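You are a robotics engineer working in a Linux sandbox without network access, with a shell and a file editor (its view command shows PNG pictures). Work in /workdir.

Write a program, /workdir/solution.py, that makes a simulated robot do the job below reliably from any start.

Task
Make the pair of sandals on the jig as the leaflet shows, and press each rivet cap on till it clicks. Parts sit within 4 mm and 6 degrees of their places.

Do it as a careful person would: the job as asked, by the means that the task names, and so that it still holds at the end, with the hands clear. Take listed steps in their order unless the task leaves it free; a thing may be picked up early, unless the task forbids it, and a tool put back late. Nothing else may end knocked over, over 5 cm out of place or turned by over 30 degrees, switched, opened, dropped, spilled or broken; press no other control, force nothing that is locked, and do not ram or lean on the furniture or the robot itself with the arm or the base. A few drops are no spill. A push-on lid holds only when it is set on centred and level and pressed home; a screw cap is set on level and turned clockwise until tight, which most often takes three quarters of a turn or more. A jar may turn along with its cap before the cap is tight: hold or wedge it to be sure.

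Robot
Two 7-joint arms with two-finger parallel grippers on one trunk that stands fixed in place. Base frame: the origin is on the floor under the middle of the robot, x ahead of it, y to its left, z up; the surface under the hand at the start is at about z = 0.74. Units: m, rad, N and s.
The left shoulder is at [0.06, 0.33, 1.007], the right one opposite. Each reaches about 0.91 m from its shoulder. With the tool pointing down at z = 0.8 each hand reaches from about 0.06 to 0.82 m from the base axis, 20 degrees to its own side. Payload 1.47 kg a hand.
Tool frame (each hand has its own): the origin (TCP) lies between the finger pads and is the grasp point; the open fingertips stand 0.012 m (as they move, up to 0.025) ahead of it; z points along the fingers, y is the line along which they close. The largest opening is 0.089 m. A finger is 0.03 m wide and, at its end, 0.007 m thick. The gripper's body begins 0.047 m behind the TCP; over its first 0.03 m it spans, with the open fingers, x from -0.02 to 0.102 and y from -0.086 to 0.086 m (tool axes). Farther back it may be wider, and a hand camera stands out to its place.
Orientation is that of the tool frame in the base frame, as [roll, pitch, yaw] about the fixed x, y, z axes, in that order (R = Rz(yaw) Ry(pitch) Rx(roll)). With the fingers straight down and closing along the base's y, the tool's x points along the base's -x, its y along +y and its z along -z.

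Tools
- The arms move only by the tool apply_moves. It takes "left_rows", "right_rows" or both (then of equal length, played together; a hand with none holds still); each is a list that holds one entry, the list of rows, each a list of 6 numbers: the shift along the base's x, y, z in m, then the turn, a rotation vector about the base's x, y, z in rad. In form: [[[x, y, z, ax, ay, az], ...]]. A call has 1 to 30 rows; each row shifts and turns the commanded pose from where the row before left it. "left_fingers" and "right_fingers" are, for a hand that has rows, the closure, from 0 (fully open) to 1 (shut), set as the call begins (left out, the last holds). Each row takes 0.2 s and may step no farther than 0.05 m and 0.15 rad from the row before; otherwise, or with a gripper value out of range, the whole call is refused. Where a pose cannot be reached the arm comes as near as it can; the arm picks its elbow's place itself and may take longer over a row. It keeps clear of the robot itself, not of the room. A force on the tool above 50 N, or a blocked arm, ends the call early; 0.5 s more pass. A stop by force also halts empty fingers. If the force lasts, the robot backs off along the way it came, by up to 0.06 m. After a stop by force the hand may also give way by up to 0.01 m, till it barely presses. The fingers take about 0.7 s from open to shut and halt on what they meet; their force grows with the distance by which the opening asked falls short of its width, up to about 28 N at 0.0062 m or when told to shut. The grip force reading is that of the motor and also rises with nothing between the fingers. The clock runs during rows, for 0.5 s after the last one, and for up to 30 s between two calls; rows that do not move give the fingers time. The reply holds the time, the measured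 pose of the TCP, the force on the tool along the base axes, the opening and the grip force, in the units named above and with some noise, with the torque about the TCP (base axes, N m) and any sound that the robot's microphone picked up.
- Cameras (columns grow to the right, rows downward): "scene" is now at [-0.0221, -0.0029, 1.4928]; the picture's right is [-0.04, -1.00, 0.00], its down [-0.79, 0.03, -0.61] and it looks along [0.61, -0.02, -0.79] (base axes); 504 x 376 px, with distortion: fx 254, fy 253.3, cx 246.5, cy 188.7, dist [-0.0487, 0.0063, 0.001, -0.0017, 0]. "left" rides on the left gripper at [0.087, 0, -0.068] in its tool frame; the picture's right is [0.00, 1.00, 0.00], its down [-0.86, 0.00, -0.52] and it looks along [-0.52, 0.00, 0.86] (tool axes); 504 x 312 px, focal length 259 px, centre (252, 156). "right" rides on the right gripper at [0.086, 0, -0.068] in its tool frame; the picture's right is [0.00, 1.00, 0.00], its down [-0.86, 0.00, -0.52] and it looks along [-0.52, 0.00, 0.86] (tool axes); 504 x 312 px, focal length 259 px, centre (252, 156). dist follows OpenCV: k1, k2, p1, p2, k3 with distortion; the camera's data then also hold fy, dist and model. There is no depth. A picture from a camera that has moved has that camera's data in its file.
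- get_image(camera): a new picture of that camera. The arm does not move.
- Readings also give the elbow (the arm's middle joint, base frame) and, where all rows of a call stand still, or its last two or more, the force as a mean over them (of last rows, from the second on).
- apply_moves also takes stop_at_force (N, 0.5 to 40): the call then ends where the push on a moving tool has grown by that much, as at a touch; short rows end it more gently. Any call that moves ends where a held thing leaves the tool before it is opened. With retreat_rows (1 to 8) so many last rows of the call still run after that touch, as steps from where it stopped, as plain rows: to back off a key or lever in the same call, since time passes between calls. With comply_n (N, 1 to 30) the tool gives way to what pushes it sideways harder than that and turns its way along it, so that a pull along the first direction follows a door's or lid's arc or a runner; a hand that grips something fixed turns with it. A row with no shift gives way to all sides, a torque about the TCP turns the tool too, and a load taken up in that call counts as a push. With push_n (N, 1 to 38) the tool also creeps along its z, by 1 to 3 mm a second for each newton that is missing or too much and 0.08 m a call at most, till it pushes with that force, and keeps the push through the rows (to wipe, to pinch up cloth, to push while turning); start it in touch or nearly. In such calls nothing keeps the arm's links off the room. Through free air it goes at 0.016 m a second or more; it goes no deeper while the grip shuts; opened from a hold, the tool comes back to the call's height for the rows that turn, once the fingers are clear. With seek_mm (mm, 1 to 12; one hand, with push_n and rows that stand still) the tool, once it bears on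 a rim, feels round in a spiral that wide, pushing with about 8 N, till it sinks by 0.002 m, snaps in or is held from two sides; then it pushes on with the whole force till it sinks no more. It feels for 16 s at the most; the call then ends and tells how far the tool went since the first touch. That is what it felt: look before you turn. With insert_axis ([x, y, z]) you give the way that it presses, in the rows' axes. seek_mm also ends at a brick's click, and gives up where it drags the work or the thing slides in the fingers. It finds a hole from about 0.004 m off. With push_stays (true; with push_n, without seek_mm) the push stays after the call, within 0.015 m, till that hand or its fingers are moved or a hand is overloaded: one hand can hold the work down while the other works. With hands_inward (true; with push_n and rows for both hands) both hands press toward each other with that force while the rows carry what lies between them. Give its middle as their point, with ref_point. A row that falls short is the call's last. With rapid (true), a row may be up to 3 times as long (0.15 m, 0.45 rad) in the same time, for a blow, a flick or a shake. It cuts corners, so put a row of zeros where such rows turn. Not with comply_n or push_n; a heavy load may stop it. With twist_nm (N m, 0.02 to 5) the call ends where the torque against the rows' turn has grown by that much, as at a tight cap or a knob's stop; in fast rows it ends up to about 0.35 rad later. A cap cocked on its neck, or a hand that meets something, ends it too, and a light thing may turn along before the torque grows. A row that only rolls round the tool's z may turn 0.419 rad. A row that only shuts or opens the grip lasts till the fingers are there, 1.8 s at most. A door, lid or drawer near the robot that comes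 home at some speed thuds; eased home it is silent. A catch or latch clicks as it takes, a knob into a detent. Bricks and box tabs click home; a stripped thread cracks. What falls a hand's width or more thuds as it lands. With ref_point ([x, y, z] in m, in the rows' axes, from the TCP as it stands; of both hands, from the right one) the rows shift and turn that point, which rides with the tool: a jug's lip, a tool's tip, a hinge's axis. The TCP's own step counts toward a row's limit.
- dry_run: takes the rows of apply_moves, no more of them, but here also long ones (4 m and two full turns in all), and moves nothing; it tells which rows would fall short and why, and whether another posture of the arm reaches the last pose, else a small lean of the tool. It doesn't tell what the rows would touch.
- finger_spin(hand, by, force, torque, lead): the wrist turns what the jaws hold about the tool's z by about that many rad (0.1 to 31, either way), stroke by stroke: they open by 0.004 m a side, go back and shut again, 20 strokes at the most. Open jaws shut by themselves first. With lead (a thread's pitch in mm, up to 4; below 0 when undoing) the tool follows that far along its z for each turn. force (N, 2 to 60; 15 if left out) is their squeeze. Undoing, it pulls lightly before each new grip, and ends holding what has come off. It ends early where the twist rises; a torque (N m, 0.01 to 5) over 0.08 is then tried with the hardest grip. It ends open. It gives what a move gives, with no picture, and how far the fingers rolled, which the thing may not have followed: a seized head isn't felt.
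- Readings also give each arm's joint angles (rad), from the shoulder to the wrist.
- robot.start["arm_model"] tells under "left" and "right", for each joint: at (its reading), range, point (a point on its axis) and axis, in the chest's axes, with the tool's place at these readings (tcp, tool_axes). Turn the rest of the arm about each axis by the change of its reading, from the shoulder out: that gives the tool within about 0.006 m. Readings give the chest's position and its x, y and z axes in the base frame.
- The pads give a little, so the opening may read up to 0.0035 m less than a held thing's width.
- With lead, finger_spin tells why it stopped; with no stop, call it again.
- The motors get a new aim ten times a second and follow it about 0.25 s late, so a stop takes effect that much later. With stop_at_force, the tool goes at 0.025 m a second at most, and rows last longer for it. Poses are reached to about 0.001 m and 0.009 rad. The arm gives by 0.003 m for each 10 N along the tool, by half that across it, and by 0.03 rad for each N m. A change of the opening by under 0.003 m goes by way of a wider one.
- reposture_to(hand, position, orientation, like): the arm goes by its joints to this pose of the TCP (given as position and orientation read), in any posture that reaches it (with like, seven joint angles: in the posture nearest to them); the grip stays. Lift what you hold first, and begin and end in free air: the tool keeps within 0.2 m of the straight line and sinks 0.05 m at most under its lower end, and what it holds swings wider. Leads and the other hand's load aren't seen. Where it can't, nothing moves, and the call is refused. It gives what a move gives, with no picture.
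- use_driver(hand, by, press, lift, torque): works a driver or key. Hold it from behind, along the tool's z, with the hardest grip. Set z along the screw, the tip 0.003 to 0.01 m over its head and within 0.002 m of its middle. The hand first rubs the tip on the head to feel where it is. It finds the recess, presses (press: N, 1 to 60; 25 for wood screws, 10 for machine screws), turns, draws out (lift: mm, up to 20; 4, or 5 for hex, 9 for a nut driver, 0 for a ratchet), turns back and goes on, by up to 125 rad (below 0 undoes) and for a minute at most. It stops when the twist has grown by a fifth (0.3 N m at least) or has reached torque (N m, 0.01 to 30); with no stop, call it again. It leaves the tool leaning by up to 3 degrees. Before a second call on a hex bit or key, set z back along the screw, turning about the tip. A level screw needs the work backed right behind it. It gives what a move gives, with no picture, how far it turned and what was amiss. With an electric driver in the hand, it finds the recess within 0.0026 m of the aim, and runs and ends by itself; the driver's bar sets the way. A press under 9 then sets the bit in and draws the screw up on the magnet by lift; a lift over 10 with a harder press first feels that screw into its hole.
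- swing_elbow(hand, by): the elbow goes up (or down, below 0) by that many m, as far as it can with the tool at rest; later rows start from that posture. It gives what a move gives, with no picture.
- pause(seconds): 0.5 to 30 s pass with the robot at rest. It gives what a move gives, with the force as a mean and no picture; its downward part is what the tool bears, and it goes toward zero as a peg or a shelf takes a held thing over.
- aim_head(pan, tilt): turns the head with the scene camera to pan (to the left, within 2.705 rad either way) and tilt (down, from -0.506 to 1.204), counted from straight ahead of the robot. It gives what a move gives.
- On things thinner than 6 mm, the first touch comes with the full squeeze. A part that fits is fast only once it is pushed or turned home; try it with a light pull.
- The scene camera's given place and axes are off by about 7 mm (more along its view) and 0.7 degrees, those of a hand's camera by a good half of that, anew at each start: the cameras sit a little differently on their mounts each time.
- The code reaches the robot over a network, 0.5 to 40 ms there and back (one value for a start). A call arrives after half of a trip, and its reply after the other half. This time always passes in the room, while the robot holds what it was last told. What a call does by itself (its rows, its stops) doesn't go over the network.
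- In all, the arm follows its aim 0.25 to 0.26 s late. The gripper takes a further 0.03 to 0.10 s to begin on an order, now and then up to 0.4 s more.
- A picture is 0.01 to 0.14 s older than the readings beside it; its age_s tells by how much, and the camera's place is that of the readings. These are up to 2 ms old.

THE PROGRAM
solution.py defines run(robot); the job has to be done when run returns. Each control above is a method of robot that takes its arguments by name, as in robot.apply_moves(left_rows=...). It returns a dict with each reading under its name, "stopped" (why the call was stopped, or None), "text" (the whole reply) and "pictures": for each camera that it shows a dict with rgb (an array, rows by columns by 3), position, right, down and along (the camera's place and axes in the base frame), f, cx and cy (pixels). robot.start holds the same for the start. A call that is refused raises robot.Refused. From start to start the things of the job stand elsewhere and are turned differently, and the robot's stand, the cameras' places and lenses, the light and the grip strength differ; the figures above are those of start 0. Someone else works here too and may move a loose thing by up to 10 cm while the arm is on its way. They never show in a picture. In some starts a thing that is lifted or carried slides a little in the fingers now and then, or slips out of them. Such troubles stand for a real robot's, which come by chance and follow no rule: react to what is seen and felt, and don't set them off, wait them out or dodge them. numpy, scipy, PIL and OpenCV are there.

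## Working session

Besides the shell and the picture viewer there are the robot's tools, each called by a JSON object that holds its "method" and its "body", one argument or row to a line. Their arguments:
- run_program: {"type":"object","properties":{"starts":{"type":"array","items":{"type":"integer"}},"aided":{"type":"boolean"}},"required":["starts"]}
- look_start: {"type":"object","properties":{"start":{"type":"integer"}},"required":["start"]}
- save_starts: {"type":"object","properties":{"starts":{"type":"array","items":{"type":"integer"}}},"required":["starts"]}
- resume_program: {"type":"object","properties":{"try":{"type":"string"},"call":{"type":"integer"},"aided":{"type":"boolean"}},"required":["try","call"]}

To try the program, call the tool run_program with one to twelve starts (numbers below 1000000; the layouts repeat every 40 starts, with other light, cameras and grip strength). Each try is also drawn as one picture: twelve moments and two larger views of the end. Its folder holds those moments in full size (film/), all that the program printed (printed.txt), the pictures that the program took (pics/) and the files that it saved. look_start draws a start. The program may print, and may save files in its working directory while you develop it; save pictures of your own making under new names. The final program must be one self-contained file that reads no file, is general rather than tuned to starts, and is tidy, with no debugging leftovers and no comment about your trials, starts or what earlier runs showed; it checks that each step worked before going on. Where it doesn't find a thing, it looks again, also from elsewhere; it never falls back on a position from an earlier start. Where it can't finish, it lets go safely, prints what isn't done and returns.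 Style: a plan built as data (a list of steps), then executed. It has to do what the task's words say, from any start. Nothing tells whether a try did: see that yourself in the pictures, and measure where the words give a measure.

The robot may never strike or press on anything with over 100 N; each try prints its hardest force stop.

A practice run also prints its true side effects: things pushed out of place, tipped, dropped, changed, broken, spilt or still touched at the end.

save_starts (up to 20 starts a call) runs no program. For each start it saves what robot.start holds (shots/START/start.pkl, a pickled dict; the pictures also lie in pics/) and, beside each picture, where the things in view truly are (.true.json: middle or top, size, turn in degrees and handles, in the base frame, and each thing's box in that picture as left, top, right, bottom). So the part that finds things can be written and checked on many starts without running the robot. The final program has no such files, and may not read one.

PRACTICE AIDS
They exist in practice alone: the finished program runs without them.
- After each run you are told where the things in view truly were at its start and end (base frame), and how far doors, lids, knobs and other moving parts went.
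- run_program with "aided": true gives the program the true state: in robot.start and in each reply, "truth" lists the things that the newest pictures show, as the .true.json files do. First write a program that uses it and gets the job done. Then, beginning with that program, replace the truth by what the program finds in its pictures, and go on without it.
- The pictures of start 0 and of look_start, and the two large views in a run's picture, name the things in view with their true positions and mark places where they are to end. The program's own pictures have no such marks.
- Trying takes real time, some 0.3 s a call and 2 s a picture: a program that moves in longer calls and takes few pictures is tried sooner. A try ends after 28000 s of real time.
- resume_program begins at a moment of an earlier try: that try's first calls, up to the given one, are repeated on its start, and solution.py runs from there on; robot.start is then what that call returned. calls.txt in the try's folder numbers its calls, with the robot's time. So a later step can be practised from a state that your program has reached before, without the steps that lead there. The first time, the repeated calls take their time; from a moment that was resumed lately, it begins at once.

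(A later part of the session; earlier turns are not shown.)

{"method": "run_program", "body": {
  "starts": [57,58,61,63,64,66,67,69,70,71,74,76]
}}

```text
start 57: the program ran to its end; ended at 1216 s after 814 calls; force stops 0; side effects: none; picture: runs/035_start57/film.png
truly, at the start (base frame, m): left-foot sandal sole middle [0.6, 0.26, 0.764], turned -90.0 degrees; left-foot cork footbed middle [0.6, 0.392, 0.754], turned -90.0 degrees; red toe strap middle [0.44, 0.392, 0.763], turned -90.0 degrees; brown instep strap middle [0.371, 0.369, 0.764], turned -78.0 degrees; right-foot sandal sole middle [0.6, -0.15, 0.764], turned -90.0 degrees; right-foot cork footbed middle [0.6, -0.282, 0.754], turned -90.0 degrees; red toe strap middle [0.42, -0.288, 0.763], turned -94.0 degrees; brown instep strap middle [0.442, -0.163, 0.772], turned -91.0 degrees; rivet cap middle [0.452, 0.263, 0.754], turned -163.0 degrees; rivet cap middle [0.361, 0.275, 0.745], turned 135.0 degrees; rivet cap middle [0.376, 0.01, 0.745], turned 48.0 degrees; rivet cap middle [0.475, 0.308, 0.754], turned 116.0 degrees; rivet cap middle [0.365, 0.146, 0.745], turned -173.0 degrees; rivet cap middle [0.399, 0.255, 0.754], turned -110.0 degrees; rivet cap middle [0.374, -0.268, 0.745], turned 156.0 degrees; sandal making board middle [0.555, 0.055, 0.744], turned -90.0 degrees
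truly, at the end (base frame, m): left-foot sandal sole middle [0.591, 0.116, 0.78], turned -90.0 degrees; left-foot cork footbed middle [0.592, 0.115, 0.782], turned -90.0 degrees; red toe strap middle [0.634, 0.117, 0.801], turned -91.0 degrees; brown instep strap middle [0.56, 0.116, 0.81], turned -91.0 degrees; right-foot sandal sole middle [0.591, -0.007, 0.78], turned -90.0 degrees; right-foot cork footbed middle [0.591, -0.007, 0.782], turned -90.0 degrees; red toe strap middle [0.633, -0.007, 0.801], turned 90.0 degrees; brown instep strap middle [0.56, -0.007, 0.81], turned -90.0 degrees; rivet cap middle [0.56, 0.155, 0.795], turned -162.0 degrees; rivet cap middle [0.56, 0.031, 0.795], turned -173.0 degrees; rivet cap middle [0.56, 0.079, 0.795], turned 112.0 degrees; yellow right-foot shoe last middle [0.19, -0.648, 1.074], turned 99.0 degrees
right footbed on the right sandal: the right footbed is no longer where it was
cap 1 of the right sandal: the cap slipped out of the fingers
cap 2 of the right sandal: the cap is no longer where it was
cap 3 of the right sandal: the cap is no longer where it was
cap 4 of the right sandal: the cap is no longer where it was
cap 4 of the right sandal: the cap is no longer where it was
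cap 4 of the right sandal: the cap is no longer where it was
cap 4 of the right sandal: the cap is no longer where it was
cap 4 of the right sandal: the cap is no longer where it was
cap 4 of the right sandal: no cap is to be seen
cap 4 of the right sandal: the cap is no longer where it was
cap 4 of the right sandal: the cap is no longer where it was
Not done: cap 4 of the right sandal

start 58: the program ran to its end; ended at 780 s after 535 calls; force stops 0; side effects: none; picture: runs/035_start58/film.png
truly, at the start (base frame, m): left-foot sandal sole middle [0.6, 0.21, 0.764], turned -90.0 degrees; left-foot cork footbed middle [0.582, 0.401, 0.754], turned 83.0 degrees; red toe strap middle [0.392, 0.387, 0.76], turned -50.0 degrees; brown instep strap middle [0.44, 0.21, 0.772], turned -90.0 degrees; right-foot sandal sole middle [0.6, -0.2, 0.764], turned -90.0 degrees; right-foot cork footbed middle [0.601, -0.391, 0.754], turned 54.0 degrees; red toe strap middle [0.414, -0.368, 0.763], turned 61.0 degrees; brown instep strap middle [0.408, -0.218, 0.772], turned -94.0 degrees; rivet cap middle [0.433, -0.041, 0.754], turned 98.0 degrees; rivet cap middle [0.395, 0.03, 0.754], turned 1.0 degrees; rivet cap middle [0.361, 0.249, 0.745], turned -120.0 degrees; rivet cap middle [0.366, 0.165, 0.745], turned 151.0 degrees; rivet cap middle [0.375, -0.25, 0.745], turned 166.0 degrees; rivet cap middle [0.37, 0.206, 0.745], turned 153.0 degrees; rivet cap middle [0.374, -0.009, 0.745], turned 8.0 degrees; rivet cap middle [0.413, -0.148, 0.754], turned -136.0 degrees
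truly, at the end (base frame, m): left-foot sandal sole middle [0.591, 0.067, 0.78], turned -90.0 degrees; left-foot cork footbed middle [0.59, 0.067, 0.782], turned -91.0 degrees; red toe strap middle [0.634, 0.067, 0.801], turned -90.0 degrees; brown instep strap middle [0.56, 0.067, 0.81], turned -90.0 degrees; right-foot sandal sole middle [0.59, -0.056, 0.78], turned -90.0 degrees; right-foot cork footbed middle [0.59, -0.056, 0.782], turned -90.0 degrees; red toe strap middle [0.633, -0.056, 0.801], turned -90.0 degrees; brown instep strap middle [0.559, -0.055, 0.81], turned -90.0 degrees; rivet cap middle [0.559, -0.018, 0.795], turned 117.0 degrees; rivet cap middle [0.559, 0.029, 0.795], turned -178.0 degrees; rivet cap middle [0.633, 0.023, 0.795], turned 111.0 degrees
Both sandals are made.

start 61: the program ran to its end; ended at 999 s after 650 calls; force stops 0; side effects: none; picture: runs/035_start61/film.png
truly, at the start (base frame, m): left-foot sandal sole middle [0.55, 0.21, 0.764], turned -90.0 degrees; left-foot cork footbed middle [0.55, 0.342, 0.754], turned -90.0 degrees; red toe strap middle [0.333, 0.318, 0.76], turned -109.0 degrees; brown instep strap middle [0.39, 0.21, 0.772], turned -90.0 degrees; right-foot sandal sole middle [0.55, -0.2, 0.764], turned -90.0 degrees; right-foot cork footbed middle [0.525, -0.376, 0.754], turned -4.0 degrees; red toe strap middle [0.365, -0.418, 0.76], turned 104.0 degrees; brown instep strap middle [0.334, -0.185, 0.769], turned -77.0 degrees; rivet cap middle [0.38, 0.124, 0.754], turned -145.0 degrees; rivet cap middle [0.396, 0.329, 0.754], turned -102.0 degrees; rivet cap middle [0.335, 0.01, 0.746], turned 82.0 degrees; rivet cap middle [0.524, 0.438, 0.745], turned -40.0 degrees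; rivet cap middle [0.341, 0.239, 0.754], turned -137.0 degrees; rivet cap middle [0.333, 0.185, 0.745], turned 6.0 degrees; sandal jig middle [0.54, 0.005, 0.759], turned -90.0 degrees; sandal making board middle [0.505, 0.005, 0.744], turned -90.0 degrees
truly, at the end (base frame, m): left-foot sandal sole middle [0.541, 0.067, 0.78], turned -90.0 degrees; left-foot cork footbed middle [0.54, 0.066, 0.782], turned -90.0 degrees; red toe strap middle [0.584, 0.067, 0.801], turned -90.0 degrees; brown instep strap middle [0.51, 0.067, 0.81], turned -90.0 degrees; right-foot sandal sole middle [0.541, -0.057, 0.78], turned -91.0 degrees; right-foot cork footbed middle [0.541, -0.056, 0.782], turned -91.0 degrees; red toe strap middle [0.583, -0.057, 0.801], turned 89.0 degrees; brown instep strap middle [0.509, -0.056, 0.81], turned -91.0 degrees; rivet cap middle [0.51, -0.018, 0.795], turned -117.0 degrees; rivet cap middle [0.509, -0.094, 0.795], turned 111.0 degrees; rivet cap middle [0.583, -0.1, 0.795], turned 150.0 degrees; rivet cap middle [0.51, 0.106, 0.795], turned -139.0 degrees; rivet cap middle [0.509, 0.03, 0.795], turned 99.0 degrees; rivet cap middle [0.584, -0.014, 0.795], turned -67.0 degrees; yellow right-foot shoe last middle [0.14, -0.698, 1.074], turned 99.0 degrees
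left sole on the left sandal: the left sole is no longer where it was
cap 1 of the right sandal: the right hand finds no clear way
cap 1 of the right sandal: the right hand finds no clear way
cap 1 of the right sandal: the right hand finds no clear way
cap 3 of the right sandal: the cap is no longer where it was
Both sandals are made.

start 63: the program ran to its end; ended at 336 s after 197 calls; force stops 0; side effects: none; picture: runs/035_start63/film.png
truly, at the start (base frame, m): left-foot sandal sole middle [0.6, 0.21, 0.764], turned -90.0 degrees; left-foot cork footbed middle [0.536, 0.394, 0.754], turned 178.0 degrees; red toe strap middle [0.403, 0.326, 0.763], turned 74.0 degrees; brown instep strap middle [0.676, 0.389, 0.769], turned -87.0 degrees; right-foot sandal sole middle [0.6, -0.2, 0.764], turned -90.0 degrees; right-foot cork footbed middle [0.587, -0.427, 0.751], turned 72.0 degrees; red toe strap middle [0.381, -0.406, 0.754], turned 114.0 degrees; brown instep strap middle [0.401, -0.271, 0.772], turned 95.0 degrees; rivet cap middle [0.439, -0.153, 0.754], turned -113.0 degrees; rivet cap middle [0.405, -0.094, 0.754], turned -19.0 degrees; rivet cap middle [0.42, 0.04, 0.754], turned -60.0 degrees; rivet cap middle [0.366, -0.035, 0.745], turned 156.0 degrees; rivet cap middle [0.38, 0.173, 0.745], turned -161.0 degrees; rivet cap middle [0.447, -0.271, 0.754], turned -118.0 degrees; rivet cap middle [0.444, -0.213, 0.754], turned 118.0 degrees; rivet cap middle [0.474, -0.182, 0.754], turned -84.0 degrees
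truly, at the end (base frame, m): left-foot sandal sole middle [0.59, 0.066, 0.78], turned -90.0 degrees; left-foot cork footbed middle [0.59, 0.065, 0.782], turned -91.0 degrees; red toe strap middle [0.403, 0.326, 0.763], turned 74.0 degrees; brown instep strap middle [0.676, 0.389, 0.769], turned -87.0 degrees; right-foot sandal sole middle [0.592, -0.057, 0.78], turned -90.0 degrees; right-foot cork footbed middle [0.555, -0.473, 0.745], turned 61.0 degrees; red toe strap middle [0.381, -0.406, 0.754], turned 114.0 degrees; brown instep strap middle [0.401, -0.271, 0.772], turned 95.0 degrees; rivet cap middle [0.439, -0.153, 0.754], turned -113.0 degrees; rivet cap middle [0.405, -0.094, 0.754], turned -19.0 degrees; rivet cap middle [0.42, 0.04, 0.754], turned -60.0 degrees; rivet cap middle [0.366, -0.035, 0.745], turned 156.0 degrees
right footbed on the right sandal: the fingers did not close on the right footbed as they should
right footbed on the right sandal: the fingers did not close on the right footbed as they should
right footbed on the right sandal: the fingers did not close on the right footbed as they should
right footbed on the right sandal: the right hand finds no clear way
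right footbed on the right sandal: no hand can take the right footbed where it lies
right footbed on the right sandal: the right hand finds no clear way
right footbed on the right sandal: the right hand finds no clear way
right footbed on the right sandal: the right hand finds no clear way
Not done: right footbed on the right sandal

start 64: the program ran to its end; ended at 692 s after 474 calls; force stops 0; side effects: none; picture: runs/035_start64/film.png
truly, at the start (base frame, m): left-foot sandal sole middle [0.55, 0.21, 0.764], turned -90.0 degrees; left-foot cork footbed middle [0.567, 0.387, 0.754], turned 143.0 degrees; red toe strap middle [0.38, 0.376, 0.763], turned -127.0 degrees; brown instep strap middle [0.38, 0.236, 0.772], turned -5.0 degrees; right-foot sandal sole middle [0.55, -0.2, 0.764], turned -90.0 degrees; right-foot cork footbed middle [0.563, -0.384, 0.754], turned 117.0 degrees; red toe strap middle [0.39, -0.332, 0.763], turned -90.0 degrees; brown instep strap middle [0.345, -0.339, 0.772], turned -85.0 degrees; rivet cap middle [0.387, 0.085, 0.754], turned 21.0 degrees; rivet cap middle [0.312, -0.115, 0.745], turned -139.0 degrees; rivet cap middle [0.415, -0.149, 0.754], turned -57.0 degrees; rivet cap middle [0.379, -0.084, 0.754], turned 140.0 degrees; rivet cap middle [0.345, 0.087, 0.754], turned 5.0 degrees; rivet cap middle [0.327, -0.196, 0.745], turned 32.0 degrees; rivet cap middle [0.311, -0.003, 0.745], turned -87.0 degrees; rivet cap middle [0.354, -0.158, 0.754], turned -67.0 degrees
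truly, at the end (base frame, m): left-foot sandal sole middle [0.54, 0.066, 0.78], turned -90.0 degrees; left-foot cork footbed middle [0.54, 0.065, 0.782], turned -90.0 degrees; red toe strap middle [0.583, 0.067, 0.801], turned -90.0 degrees; brown instep strap middle [0.51, 0.066, 0.81], turned 90.0 degrees; right-foot sandal sole middle [0.54, -0.057, 0.78], turned -89.0 degrees; right-foot cork footbed middle [0.541, -0.057, 0.782], turned -89.0 degrees; red toe strap middle [0.582, -0.056, 0.801], turned 91.0 degrees; brown instep strap middle [0.509, -0.057, 0.81], turned 91.0 degrees; rivet cap middle [0.509, -0.095, 0.795], turned -139.0 degrees; rivet cap middle [0.582, -0.013, 0.795], turned -59.0 degrees; rivet cap middle [0.583, -0.099, 0.795], turned -155.0 degrees
Both sandals are made.

start 66: the program ran to its end; ended at 753 s after 530 calls; force stops 0; side effects: none; picture: runs/035_start66/film.png
truly, at the start (base frame, m): left-foot sandal sole middle [0.6, 0.16, 0.764], turned -90.0 degrees; left-foot cork footbed middle [0.654, 0.347, 0.754], turned -19.0 degrees; red toe strap middle [0.391, 0.356, 0.76], turned -177.0 degrees; brown instep strap middle [0.524, 0.344, 0.769], turned 91.0 degrees; right-foot sandal sole middle [0.6, -0.25, 0.764], turned -90.0 degrees; right-foot cork footbed middle [0.6, -0.382, 0.754], turned -90.0 degrees; red toe strap middle [0.465, -0.431, 0.76], turned -90.0 degrees; brown instep strap middle [0.44, -0.25, 0.772], turned -90.0 degrees; rivet cap middle [0.447, 0.275, 0.754], turned -111.0 degrees; rivet cap middle [0.378, -0.092, 0.745], turned 138.0 degrees; rivet cap middle [0.378, 0.047, 0.745], turned 3.0 degrees; rivet cap middle [0.392, -0.049, 0.754], turned -32.0 degrees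; rivet cap middle [0.363, -0.012, 0.745], turned 73.0 degrees; rivet cap middle [0.383, -0.193, 0.745], turned -38.0 degrees; rivet cap middle [0.478, -0.25, 0.754], turned -172.0 degrees; rivet cap middle [0.374, -0.252, 0.745], turned -153.0 degrees
truly, at the end (base frame, m): left-foot sandal sole middle [0.59, 0.016, 0.78], turned -90.0 degrees; left-foot cork footbed middle [0.59, 0.016, 0.782], turned -90.0 degrees; red toe strap middle [0.632, 0.015, 0.801], turned 89.0 degrees; brown instep strap middle [0.559, 0.017, 0.81], turned 90.0 degrees; right-foot sandal sole middle [0.591, -0.107, 0.78], turned -90.0 degrees; right-foot cork footbed middle [0.592, -0.107, 0.782], turned -90.0 degrees; red toe strap middle [0.633, -0.106, 0.801], turned -90.0 degrees; brown instep strap middle [0.56, -0.107, 0.81], turned -90.0 degrees; rivet cap middle [0.633, 0.059, 0.795], turned -112.0 degrees
Both sandals are made.

start 67: the program ran to its end; ended at 709 s after 486 calls; force stops 0; side effects: none; picture: runs/035_start67/film.png
truly, at the start (base frame, m): left-foot sandal sole middle [0.55, 0.21, 0.764], turned -90.0 degrees; left-foot cork footbed middle [0.578, 0.417, 0.753], turned -136.0 degrees; red toe strap middle [0.375, 0.307, 0.763], turned -172.0 degrees; brown instep strap middle [0.346, 0.385, 0.769], turned 130.0 degrees; right-foot sandal sole middle [0.55, -0.2, 0.764], turned -90.0 degrees; right-foot cork footbed middle [0.516, -0.407, 0.753], turned 62.0 degrees; red toe strap middle [0.342, -0.298, 0.763], turned -95.0 degrees; brown instep strap middle [0.39, -0.2, 0.772], turned -90.0 degrees; rivet cap middle [0.313, -0.215, 0.745], turned -170.0 degrees; rivet cap middle [0.311, 0.166, 0.745], turned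 35.0 degrees; rivet cap middle [0.317, 0.04, 0.745], turned -120.0 degrees; rivet cap middle [0.308, 0.259, 0.745], turned -145.0 degrees; rivet cap middle [0.32, 0.211, 0.745], turned 55.0 degrees; rivet cap middle [0.426, -0.202, 0.754], turned -84.0 degrees; rivet cap middle [0.352, -0.173, 0.754], turned 156.0 degrees; rivet cap middle [0.369, 0.054, 0.754], turned -80.0 degrees
truly, at the end (base frame, m): left-foot sandal sole middle [0.541, 0.067, 0.78], turned -90.0 degrees; left-foot cork footbed middle [0.541, 0.066, 0.782], turned -90.0 degrees; red toe strap middle [0.584, 0.066, 0.801], turned 90.0 degrees; brown instep strap middle [0.511, 0.067, 0.81], turned 90.0 degrees; right-foot sandal sole middle [0.541, -0.057, 0.78], turned -90.0 degrees; right-foot cork footbed middle [0.541, -0.056, 0.782], turned -89.0 degrees; red toe strap middle [0.584, -0.056, 0.801], turned -89.0 degrees; brown instep strap middle [0.51, -0.056, 0.81], turned -89.0 degrees; rivet cap middle [0.584, 0.11, 0.795], turned -120.0 degrees; rivet cap middle [0.584, 0.024, 0.795], turned 122.0 degrees
Both sandals are made.

start 69: the program ran to its end; ended at 725 s after 509 calls; force stops 0; side effects: none; picture: runs/035_start69/film.png
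truly, at the start (base frame, m): left-foot sandal sole middle [0.65, 0.21, 0.764], turned -90.0 degrees; left-foot cork footbed middle [0.665, 0.387, 0.754], turned 90.0 degrees; red toe strap middle [0.483, 0.438, 0.76], turned 129.0 degrees; brown instep strap middle [0.464, 0.17, 0.772], turned 39.0 degrees; right-foot sandal sole middle [0.65, -0.2, 0.764], turned -90.0 degrees; right-foot cork footbed middle [0.676, -0.382, 0.754], turned 147.0 degrees; red toe strap middle [0.492, -0.399, 0.76], turned -84.0 degrees; brown instep strap middle [0.452, -0.236, 0.769], turned 156.0 degrees; rivet cap middle [0.411, 0.284, 0.745], turned 66.0 degrees; rivet cap middle [0.423, 0.231, 0.745], turned -91.0 degrees; rivet cap middle [0.504, 0.313, 0.754], turned 3.0 degrees; rivet cap middle [0.446, -0.07, 0.754], turned -80.0 degrees; rivet cap middle [0.532, 0.309, 0.754], turned -156.0 degrees; rivet cap middle [0.413, -0.126, 0.745], turned -81.0 degrees; rivet cap middle [0.517, 0.247, 0.754], turned 122.0 degrees; rivet cap middle [0.5, 0.081, 0.754], turned -68.0 degrees
truly, at the end (base frame, m): left-foot sandal sole middle [0.64, 0.067, 0.78], turned -90.0 degrees; left-foot cork footbed middle [0.64, 0.067, 0.782], turned -90.0 degrees; red toe strap middle [0.683, 0.066, 0.801], turned 90.0 degrees; brown instep strap middle [0.609, 0.066, 0.81], turned 90.0 degrees; right-foot sandal sole middle [0.641, -0.056, 0.78], turned -91.0 degrees; right-foot cork footbed middle [0.64, -0.056, 0.782], turned -91.0 degrees; red toe strap middle [0.683, -0.056, 0.801], turned 89.0 degrees; brown instep strap middle [0.61, -0.057, 0.81], turned 89.0 degrees; rivet cap middle [0.609, -0.094, 0.795], turned -24.0 degrees; rivet cap middle [0.683, -0.1, 0.795], turned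 -1.0 degrees
cap 2 of the right sandal: the fingers did not close on the cap as they should
Both sandals are made.

start 70: the program ran to its end; ended at 1024 s after 658 calls; force stops 0; side effects: none; picture: runs/035_start70/film.png
truly, at the start (base frame, m): left-foot sandal sole middle [0.5, 0.26, 0.764], turned -90.0 degrees; left-foot cork footbed middle [0.49, 0.452, 0.754], turned 66.0 degrees; red toe strap middle [0.312, 0.386, 0.763], turned -147.0 degrees; brown instep strap middle [0.311, 0.255, 0.772], turned -98.0 degrees; right-foot sandal sole middle [0.5, -0.15, 0.764], turned -90.0 degrees; right-foot cork footbed middle [0.502, -0.337, 0.754], turned 179.0 degrees; red toe strap middle [0.386, -0.361, 0.76], turned 138.0 degrees; brown instep strap middle [0.283, -0.144, 0.769], turned -123.0 degrees; sandal jig middle [0.49, 0.055, 0.759], turned -90.0 degrees; sandal making board middle [0.455, 0.055, 0.744], turned -90.0 degrees; sandal leaflet middle [0.742, 0.079, 0.873], turned -90.0 degrees; yellow duster middle [0.783, 0.409, 0.756]; red flannel middle [0.719, 0.606, 0.758]
truly, at the end (base frame, m): left-foot sandal sole middle [0.491, 0.118, 0.78], turned -90.0 degrees; left-foot cork footbed middle [0.49, 0.117, 0.782], turned -90.0 degrees; red toe strap middle [0.534, 0.117, 0.801], turned 89.0 degrees; brown instep strap middle [0.46, 0.119, 0.81], turned -90.0 degrees; right-foot sandal sole middle [0.491, -0.006, 0.78], turned -90.0 degrees; right-foot cork footbed middle [0.49, -0.006, 0.782], turned -90.0 degrees; red toe strap middle [0.534, -0.007, 0.801], turned 90.0 degrees; brown instep strap middle [0.46, -0.007, 0.81], turned -89.0 degrees; rivet cap middle [0.534, -0.049, 0.795], turned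 -23.0 degrees; rivet cap middle [0.534, 0.037, 0.795], turned -131.0 degrees; rivet cap middle [0.46, -0.045, 0.795], turned 150.0 degrees
left sole on the left sandal: the left sole does not sit right
cap 1 of the right sandal: the cap slipped out of the fingers
Both sandals are made.

start 71: the program ran to its end; ended at 777 s after 523 calls; force stops 0; side effects: none; picture: runs/035_start71/film.png
truly, at the start (base frame, m): left-foot sandal sole middle [0.6, 0.26, 0.764], turned -90.0 degrees; left-foot cork footbed middle [0.595, 0.41, 0.754], turned 83.0 degrees; red toe strap middle [0.421, 0.488, 0.759], turned -34.0 degrees; brown instep strap middle [0.401, 0.274, 0.769], turned 164.0 degrees; right-foot sandal sole middle [0.6, -0.15, 0.764], turned -90.0 degrees; right-foot cork footbed middle [0.6, -0.282, 0.754], turned -90.0 degrees; red toe strap middle [0.422, -0.359, 0.76], turned 11.0 degrees; brown instep strap middle [0.433, -0.185, 0.772], turned 159.0 degrees; rivet cap middle [0.363, 0.031, 0.745], turned -174.0 degrees; rivet cap middle [0.361, -0.011, 0.745], turned -96.0 degrees; rivet cap middle [0.398, -0.031, 0.754], turned 149.0 degrees; rivet cap middle [0.394, 0.395, 0.754], turned 55.0 degrees; rivet cap middle [0.417, 0.096, 0.754], turned -94.0 degrees; rivet cap middle [0.367, 0.095, 0.745], turned -23.0 degrees; rivet cap middle [0.37, -0.106, 0.745], turned 151.0 degrees; rivet cap middle [0.406, 0.139, 0.754], turned -63.0 degrees
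truly, at the end (base frame, m): left-foot sandal sole middle [0.591, 0.117, 0.78], turned -91.0 degrees; left-foot cork footbed middle [0.59, 0.116, 0.782], turned -91.0 degrees; red toe strap middle [0.633, 0.116, 0.801], turned -91.0 degrees; brown instep strap middle [0.559, 0.118, 0.81], turned -90.0 degrees; right-foot sandal sole middle [0.59, -0.007, 0.78], turned -90.0 degrees; right-foot cork footbed middle [0.591, -0.008, 0.782], turned -90.0 degrees; red toe strap middle [0.632, -0.007, 0.801], turned 90.0 degrees; brown instep strap middle [0.56, -0.007, 0.81], turned 90.0 degrees; rivet cap middle [0.559, -0.045, 0.795], turned -97.0 degrees; rivet cap middle [0.633, -0.05, 0.795], turned -143.0 degrees; yellow right-foot shoe last middle [0.19, -0.648, 1.074], turned 99.0 degrees
Both sandals are made.

start 74: the program ran to its end; ended at 727 s after 504 calls; force stops 0; side effects: none; picture: runs/035_start74/film.png
truly, at the start (base frame, m): left-foot sandal sole middle [0.55, 0.26, 0.764], turned -90.0 degrees; left-foot cork footbed middle [0.527, 0.439, 0.754], turned 84.0 degrees; red toe strap middle [0.348, 0.424, 0.763], turned -115.0 degrees; brown instep strap middle [0.39, 0.26, 0.772], turned -90.0 degrees; right-foot sandal sole middle [0.55, -0.15, 0.764], turned -90.0 degrees; right-foot cork footbed middle [0.55, -0.282, 0.754], turned -90.0 degrees; red toe strap middle [0.39, -0.282, 0.763], turned -90.0 degrees; brown instep strap middle [0.373, -0.168, 0.772], turned -170.0 degrees; rivet cap middle [0.38, 0.074, 0.754], turned -6.0 degrees; rivet cap middle [0.423, -0.264, 0.754], turned 79.0 degrees; rivet cap middle [0.381, -0.11, 0.754], turned 60.0 degrees; sandal jig middle [0.54, 0.055, 0.759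], turned -90.0 degrees; sandal making board middle [0.505, 0.055, 0.744], turned -90.0 degrees
truly, at the end (base frame, m): left-foot sandal sole middle [0.54, 0.117, 0.78], turned -90.0 degrees; left-foot cork footbed middle [0.539, 0.116, 0.782], turned -90.0 degrees; red toe strap middle [0.583, 0.117, 0.801], turned -90.0 degrees; brown instep strap middle [0.509, 0.118, 0.81], turned -90.0 degrees; right-foot sandal sole middle [0.541, -0.006, 0.78], turned -91.0 degrees; right-foot cork footbed middle [0.54, -0.007, 0.782], turned -91.0 degrees; red toe strap middle [0.583, -0.007, 0.801], turned 89.0 degrees; brown instep strap middle [0.51, -0.006, 0.81], turned -90.0 degrees; rivet cap middle [0.509, -0.044, 0.795], turned 19.0 degrees; rivet cap middle [0.583, -0.05, 0.795], turned -155.0 degrees
right footbed on the right sandal: the right footbed is no longer where it was
Both sandals are made.

start 76: the program ran to its end; ended at 715 s after 513 calls; force stops 0; side effects: none; picture: runs/035_start76/film.png
truly, at the start (base frame, m): left-foot sandal sole middle [0.55, 0.26, 0.764], turned -90.0 degrees; left-foot cork footbed middle [0.619, 0.448, 0.754], turned -176.0 degrees; red toe strap middle [0.373, 0.482, 0.754], turned 21.0 degrees; brown instep strap middle [0.367, 0.375, 0.772], turned -14.0 degrees; right-foot sandal sole middle [0.55, -0.15, 0.764], turned -90.0 degrees; right-foot cork footbed middle [0.56, -0.293, 0.754], turned -85.0 degrees; red toe strap middle [0.387, -0.378, 0.76], turned -88.0 degrees; brown instep strap middle [0.39, -0.15, 0.772], turned -90.0 degrees; rivet cap middle [0.427, 0.282, 0.754], turned 153.0 degrees; rivet cap middle [0.349, 0.208, 0.754], turned -141.0 degrees; rivet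 cap middle [0.35, 0.049, 0.754], turned 150.0 degrees; rivet cap middle [0.376, 0.334, 0.754], turned -95.0 degrees; rivet cap middle [0.382, 0.003, 0.754], turned 13.0 degrees; rivet cap middle [0.357, -0.179, 0.754], turned -120.0 degrees; rivet cap middle [0.332, -0.093, 0.745], turned -27.0 degrees; sandal jig middle [0.54, 0.055, 0.759], turned -90.0 degrees
truly, at the end (base frame, m): left-foot sandal sole middle [0.54, 0.117, 0.78], turned -90.0 degrees; left-foot cork footbed middle [0.54, 0.116, 0.782], turned -90.0 degrees; red toe strap middle [0.583, 0.118, 0.801], turned 89.0 degrees; brown instep strap middle [0.51, 0.118, 0.81], turned 90.0 degrees; right-foot sandal sole middle [0.54, -0.007, 0.78], turned -90.0 degrees; right-foot cork footbed middle [0.54, -0.007, 0.782], turned -90.0 degrees; red toe strap middle [0.582, -0.006, 0.801], turned -90.0 degrees; brown instep strap middle [0.509, -0.007, 0.81], turned -90.0 degrees; rivet cap middle [0.509, 0.031, 0.795], turned 35.0 degrees; rivet cap middle [0.583, 0.036, 0.795], turned -25.0 degrees; rivet cap middle [0.583, -0.05, 0.795], turned 64.0 degrees
Both sandals are made.
```

```bash
cd /workdir; for s in 57 70; do grep -B4 -A1 "left the tool" runs/035_start$s/log.txt | cut -c1-170; grep -B14 "left the tool" runs/035_start$s/log.txt | grep "^move"; ./L 035_start$s | awk '/slipped/,0' | grep -E "survey|seen|move|TROUBLE|==" | cut -c1-260 | head -14; done; grep -n "pic v" runs/035_start57/log.txt | tail -12 | tr '\n' ' '
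```

```text
   t556.5 apply r n4 p[ 0.3658 -0.2702  0.7677] w0.0128 f[-0.3 -0.3  0.4] q[-0.9 -0.1  1.2  2.8  0.3  0.4  2.7] {'right_fingers': 1.0}  
   t557.6 apply r n3 p[ 0.3657 -0.2703  0.7879] w0.0128 f[0.1 0.2 0. ] q[-0.8 -0.2  1.1  2.8  0.4  0.5  2.6]   
   [pic v094 right]
   held cap 1.0 [-0.5 -0.  -0.6 -0.   5.  -0. ] [-8.9 -0.  23.3]
   t560.6 apply r n30 p[ 0.449  -0.1721  0.8172] w0.0000 f[ 0.9 -1.1 -0.6] q[-0.8  0.2  1.2  2.4 -0.3  0.7  2.8]  stopped in row 12 (right hand): the held thing left the 
TROUBLE the cap slipped out of the fingers
move right cap seat [0.633 0.045 0.818]
TROUBLE the cap slipped out of the fingers
survey [('cap', 0.77, [0.361, -0.238, 0.744], 0), ('cap', 0.74, [0.572, -0.086, 0.758], 0), ('cap', 0.71, [0.363, 0.147, 0.743], 0), ('cap', 0.7, [0.376, 0.008, 0.746], 0
   seen cap 0.84 [ 0.3604 -0.2382  0.7438] tilt 0  None
   seen cap 0.9 [ 0.3603 -0.2383  0.7438] tilt 0 confirmed [0.97, 1.0]
move right cap seat [0.633 0.045 0.818]
== cap 2 of the right sandal (step 17, call 463, cpu 84)
   seen cap 0.88 [ 0.571  -0.0864  0.7541] tilt 179  None
   seen cap 0.41 [ 0.5052 -0.085   0.7753] tilt 89  None
   seen cap 0.9 [ 0.5719 -0.0859  0.7541] tilt 179  None
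TROUBLE the cap is no longer where it was
survey [('cap', 0.7, [0.364, 0.146, 0.744], 0), ('cap', 0.6, [0.376, 0.008, 0.746], 0), ('cap', 0.6, [0.572, -0.084, 0.756], 0)]
   seen cap 0.92 [0.3766 0.0104 0.7438] tilt 0  None
   seen cap 0.88 [0.3765 0.0108 0.7438] tilt 0 confirmed [1.0, 1.0]
move left cap seat [ 0.633 -0.057  0.818]
TROUBLE the cap slipped out of the fingers
survey [('cap', 0.77, [0.461, -0.206, 0.755], 0), ('cap', 0.77, [0.346, -0.143, 0.752], 0), ('cap', 0.75, [0.297, -0.073, 0.753], 0), ('cap', 0.74, [0.26, -0.017, 0.745],
   seen cap 0.93 [ 0.4618 -0.2065  0.7526] tilt 0  None
   seen cap 0.92 [ 0.4614 -0.2064  0.7539] tilt 179 confirmed [1.0, 0.99]
move right cap aside [ 0.498 -0.25   0.773]
   REFUSED reposture_to right [ 0.498 -0.25   0.884] [-3.14 -1.22 -2.09] [ 0.6  0.9 -0.2  1.3 -0.5  2.   2.6]  it found no way there; nothing moved
   REFUSED reposture_to right [ 0.498 -0.25   0.884] [-3.14 -1.22 -2.09] [ 0.8  0.9 -0.4  1.3 -0.4  2.   2.5]  it found no way there; nothing moved
   seen cap 0.8 [ 0.4926 -0.2594  0.7552] tilt 90  None
   seen cap 0.86 [ 0.4923 -0.2599  0.7552] tilt 88 confirmed [0.91, 1.0]
   seen cap 0.84 [ 0.4926 -0.2597  0.7552] tilt 89 confirmed [0.86, 0.99]
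move right cap aside [ 0.497 -0.251  0.772]
   seen cap 0.93 [ 0.4914 -0.2611  0.7526] tilt 0  None
   seen cap 0.93 [ 0.4914 -0.261   0.7526] tilt 0 confirmed [1.0, 1.0]
move right cap seat [0.533 0.044 0.818]
1042:   [pic v186 left] 1045:   [pic v187 left] 1051:   [pic v188 right] 1055:   [pic v189 right] 1061:   [pic v190 right] 1064:   [pic v191 right] 1067:   [pic v192 right] 1072:   [pic v193 left] 1075:   [pic v194 left] 1078:   [pic v195 left] 1084:   [pic v196 right] 1088:   [pic v197 right] 
```

```bash
cd /workdir && awk '/== right footbed/,0' runs/035_start63/log.txt | grep -v "pic v" | cut -c1-210 | head -70
```

```text
== right footbed on the right sandal (step 7, call 144, cpu 26)
   t201.9 apply l n1 p[0.5259 0.0661 0.8837] w0.0887 f[-0.5 -0.3 -1.1] q[ 0.5  0.3  0.1  1.9 -0.   0.9  0.5]   
   t205.0 repos l n0 p[0.3015 0.6045 1.009 ] w0.0887 f[0.  0.3 1.1] q[-0.9 -0.4  0.   2.3  0.   1.2 -0.9]   
   t206.7 apply l n2 p[0.3008 0.605  1.0088] w0.0887 f[0.2 0.1 0.7] q[-0.9 -0.4  0.   2.3  0.   1.2 -0.9]   
   t210.6 repos r n0 p[ 0.6118 -0.413   0.8923] w0.0886 f[-0.5  0.4  0. ] q[-0.1  0.7  0.1  1.3 -0.3  1.6  2.7]   
   t211.6 apply r n2 p[ 0.6116 -0.4128  0.8924] w0.0886 f[0.4 0.3 0. ] q[-0.1  0.7  0.1  1.3 -0.3  1.6  2.7] {'right_fingers': 0.0}  
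   seen right footbed 1.0 [ 0.5878 -0.4265  0.7511] tilt 4  None
   t216.2 repos r n0 p[ 0.5115 -0.2443  0.9896] w0.0886 f[ 0.4 -0.2 -1.4] q[ 0.1 -0.1  0.1  2.   0.   1.2  0.2]   
   t219.9 repos r n0 p[ 0.6469 -0.447   0.8842] w0.0886 f[-0.5  1.1  0.8] q[ 0.6  0.7 -1.   1.7  0.7  1.   2.8]   
   t221.2 apply r n4 p[ 0.6458 -0.4478  0.8001] w0.0668 f[ 0.6  0.8 -0.1] q[ 0.5  0.8 -0.9  1.7  0.8  0.9  2.7] {'right_fingers': 0.249}  
   seen right footbed 1.0 [ 0.5878 -0.4267  0.7511] tilt 5 confirmed [1.0, 1.0]
   t225.5 apply r n3 p[ 0.6452 -0.4471  0.8867] w0.0668 f[-0.2  0.5  0. ] q[ 0.6  0.7 -1.   1.7  0.7  1.   2.8]   
   t229.3 repos r n0 p[ 0.5113 -0.2444  0.9896] w0.0668 f[-0.2  0.1 -1.3] q[ 0.4 -0.  -0.2  2.  -0.   1.2  0.2]   
   t231.9 repos r n0 p[ 0.5645 -0.3646  0.8841] w0.0668 f[0.1 0.3 0. ] q[ 0.5  0.3 -0.6  2.   0.3  0.9 -1.6]   
   t233.1 apply r n3 p[ 0.564  -0.3638  0.8074] w0.0394 f[-0.7 -0.3  0.1] q[ 0.4  0.4 -0.5  2.1  0.4  0.8 -1.7] {'right_fingers': 0.551}  
   seen right footbed 1.0 [ 0.5879 -0.4266  0.7513] tilt 5 confirmed [1.0, 1.0]
move right right footbed aside [ 0.564 -0.211  0.776]
   t236.2 apply r n2 p[ 0.5642 -0.3646  0.8089] w0.0370 f[ 0.7  0.7 -0.2] q[ 0.4  0.4 -0.5  2.1  0.4  0.8 -1.7] {'right_fingers': 0.587}  
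   t237.1 apply r n2 p[ 0.5632 -0.3644  0.7982] w0.0370 f[0.2 0.  0.9] q[ 0.4  0.4 -0.5  2.1  0.5  0.8 -1.7]   
   t238.6 apply r n5 p[ 0.5644 -0.3663  0.7798] w0.0370 f[-0.7 -0.9  0.1] q[ 0.4  0.5 -0.5  2.1  0.5  0.7 -1.7] {'stop_at_force': 6}  
   t239.9 apply r n4 p[ 0.5644 -0.3664  0.7797] w0.0003 f[-0.1 -0.6 -0.2] q[ 0.4  0.5 -0.5  2.1  0.5  0.7 -1.7] {'right_fingers': 1.0} stopped in row 3 (right hand): the held thing left the tool; the commanded 
   t241.4 apply r n3 p[ 0.5644 -0.3664  0.7797] w0.0366 f[-0.3 -0.4  0.4] q[ 0.4  0.5 -0.5  2.1  0.5  0.7 -1.7] {'right_fingers': 0.587}  
TROUBLE the fingers did not close on the right footbed as they should
   state 50 (at 50, call 164, cpu 36)
   t242.6 apply r n3 p[ 0.5638 -0.368   0.884 ] w0.0366 f[ 0.  -0.1 -0.6] q[ 0.4  0.3 -0.6  2.   0.3  0.9 -1.6]   
   t250.6 repos r n0 p[ 0.6119 -0.4126  0.8932] w0.0366 f[ 0.   0.6 -0.2] q[ 0.1  0.7 -0.2  1.3 -0.1  1.6  2.5]   
   t251.9 apply r n2 p[ 0.6118 -0.4126  0.8925] w0.0886 f[-0.3 -0.2 -1.2] q[ 0.1  0.7 -0.2  1.3 -0.1  1.6  2.5] {'right_fingers': 0.0}  
   seen right footbed 1.0 [ 0.5767 -0.4438  0.7495] tilt 4  None
   t255.7 repos r n0 p[ 0.5606 -0.3782  0.8843] w0.0886 f[0.3 0.3 0.8] q[ 0.1  0.2 -0.2  2.   0.2  0.9  1.8]   
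   t256.8 apply r n3 p[ 0.5612 -0.3802  0.8048] w0.0401 f[ 0.1  0.2 -1. ] q[ 0.   0.4 -0.2  2.1  0.2  0.7  1.7] {'right_fingers': 0.551}  
   seen right footbed 1.0 [ 0.5766 -0.4438  0.7496] tilt 5 confirmed [1.0, 1.0]
move right right footbed aside [ 0.571 -0.208  0.776]
   t259.7 apply r n2 p[ 0.5596 -0.3794  0.8063] w0.0360 f[-0.3  0.5 -0.4] q[ 0.   0.4 -0.2  2.1  0.2  0.7  1.7] {'right_fingers': 0.587}  
   t260.6 apply r n2 p[ 0.5602 -0.3796  0.7968] w0.0360 f[ 0.4  0.3 -0.5] q[ 0.   0.4 -0.2  2.1  0.2  0.7  1.7]   
   t262.1 apply r n5 p[ 0.5597 -0.3799  0.7775] w0.0360 f[ 0.2 -0.1  0. ] q[ 0.   0.4 -0.2  2.1  0.3  0.7  1.7] {'stop_at_force': 6}  
   t263.9 apply r n4 p[ 0.5597 -0.3799  0.7775] w0.0000 f[-0.4 -0.3 -0.6] q[ 0.   0.4 -0.2  2.1  0.3  0.7  1.7] {'right_fingers': 1.0}  
   t265.4 apply r n3 p[ 0.5597 -0.3799  0.7775] w0.0367 f[0.6 0.6 0. ] q[ 0.   0.4 -0.2  2.1  0.3  0.7  1.7] {'right_fingers': 0.587}  
TROUBLE the fingers did not close on the right footbed as they should
   state 51 (at 51, call 176, cpu 42)
   t266.7 apply r n3 p[ 0.5589 -0.3812  0.8853] w0.0367 f[-0.6  0.6  0.1] q[ 0.1  0.2 -0.2  2.   0.2  0.9  1.8]   
   t271.1 repos r n0 p[ 0.6005 -0.4304  0.8904] w0.0367 f[-0.3  0.2 -0.3] q[ 0.1  0.7 -0.2  1.3 -0.1  1.5  2.5]   
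   t272.5 apply r n2 p[ 0.6005 -0.4306  0.8905] w0.0888 f[0.  0.4 0.5] q[ 0.1  0.7 -0.2  1.3 -0.1  1.5  2.5] {'right_fingers': 0.0}  
   seen right footbed 1.0 [ 0.5611 -0.4601  0.748 ] tilt 4  None
   t279.5 repos r n0 p[ 0.5567 -0.3933  0.8841] w0.0888 f[-0.2 -1.4 -0.4] q[ 0.2  0.2 -0.4  2.   0.2  0.9 -1.3]   
   t280.8 apply r n4 p[ 0.5577 -0.3956  0.8048] w0.0407 f[0.1 0.7 0.6] q[ 0.1  0.4 -0.3  2.1  0.3  0.7 -1.3] {'right_fingers': 0.551}  
   seen right footbed 1.0 [ 0.5612 -0.4602  0.7486] tilt 5 confirmed [1.0, 1.0]
move right right footbed aside [ 0.582 -0.206  0.776]
   t283.7 apply r n2 p[ 0.5553 -0.3939  0.8059] w0.0363 f[ 0.1  1.3 -0.9] q[ 0.1  0.4 -0.3  2.1  0.3  0.7 -1.4] {'right_fingers': 0.587}  
   t284.6 apply r n2 p[ 0.5557 -0.3931  0.7958] w0.0363 f[ 0.3 -0.4 -0.5] q[ 0.1  0.4 -0.3  2.1  0.3  0.7 -1.4]   
   t286.1 apply r n5 p[ 0.5549 -0.3937  0.7755] w0.0363 f[ 0.  -0.2  0.9] q[ 0.1  0.4 -0.3  2.1  0.3  0.7 -1.4] {'stop_at_force': 6}  
   t287.1 apply r n2 p[ 0.5558 -0.3934  0.7776] w0.0363 f[-0.3 -1.  -0.9] q[ 0.1  0.4 -0.3  2.1  0.3  0.7 -1.4] {'stop_at_force': 6}  
   t289.0 apply r n4 p[ 0.5558 -0.3934  0.7775] w0.0000 f[0.2 1.  0.7] q[ 0.1  0.4 -0.3  2.1  0.3  0.7 -1.4] {'right_fingers': 1.0}  
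   t290.5 apply r n3 p[ 0.5558 -0.3934  0.7775] w0.0371 f[ 1.3 -0.3  0.4] q[ 0.1  0.4 -0.3  2.1  0.3  0.7 -1.4] {'right_fingers': 0.587}  
TROUBLE the fingers did not close on the right footbed as they should
   state 52 (at 52, call 189, cpu 49)
   t291.7 apply r n3 p[ 0.5539 -0.3946  0.8863] w0.0371 f[ 0.3  0.4 -0.8] q[ 0.1  0.2 -0.3  2.   0.2  0.9 -1.3]   
TROUBLE the right hand finds no clear way
   state 53 (at 53, call 190, cpu 53)
   t302.1 repos r n0 p[ 0.5115 -0.2441  0.99  ] w0.0371 f[ 0.2 -0.3 -0.3] q[ 0.4 -0.1 -0.2  2.  -0.   1.2  0.2]   
   t305.4 repos r n0 p[ 0.5848 -0.447   0.8895] w0.0371 f[-0.7  0.3 -0.2] q[ 0.1  0.6 -0.2  1.4 -0.2  1.5  2.5]   
   t306.7 apply r n2 p[ 0.5847 -0.4463  0.8904] w0.0888 f[ 0.  -0.2  0.9] q[ 0.1  0.6 -0.2  1.4 -0.2  1.5  2.5] {'right_fingers': 0.0}  
   seen right footbed 1.0 [ 0.556  -0.4722  0.7454] tilt 0  None
TROUBLE no hand can take the right footbed where it lies
   state 54 (at 54, call 194, cpu 58)
TROUBLE the right hand finds no clear way
   state 55 (at 55, call 194, cpu 65)
TROUBLE the right hand finds no clear way
   state 56 (at 56, call 194, cpu 72)
TROUBLE the right hand finds no clear way
   state 57 (at 57, call 194, cpu 80)
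```

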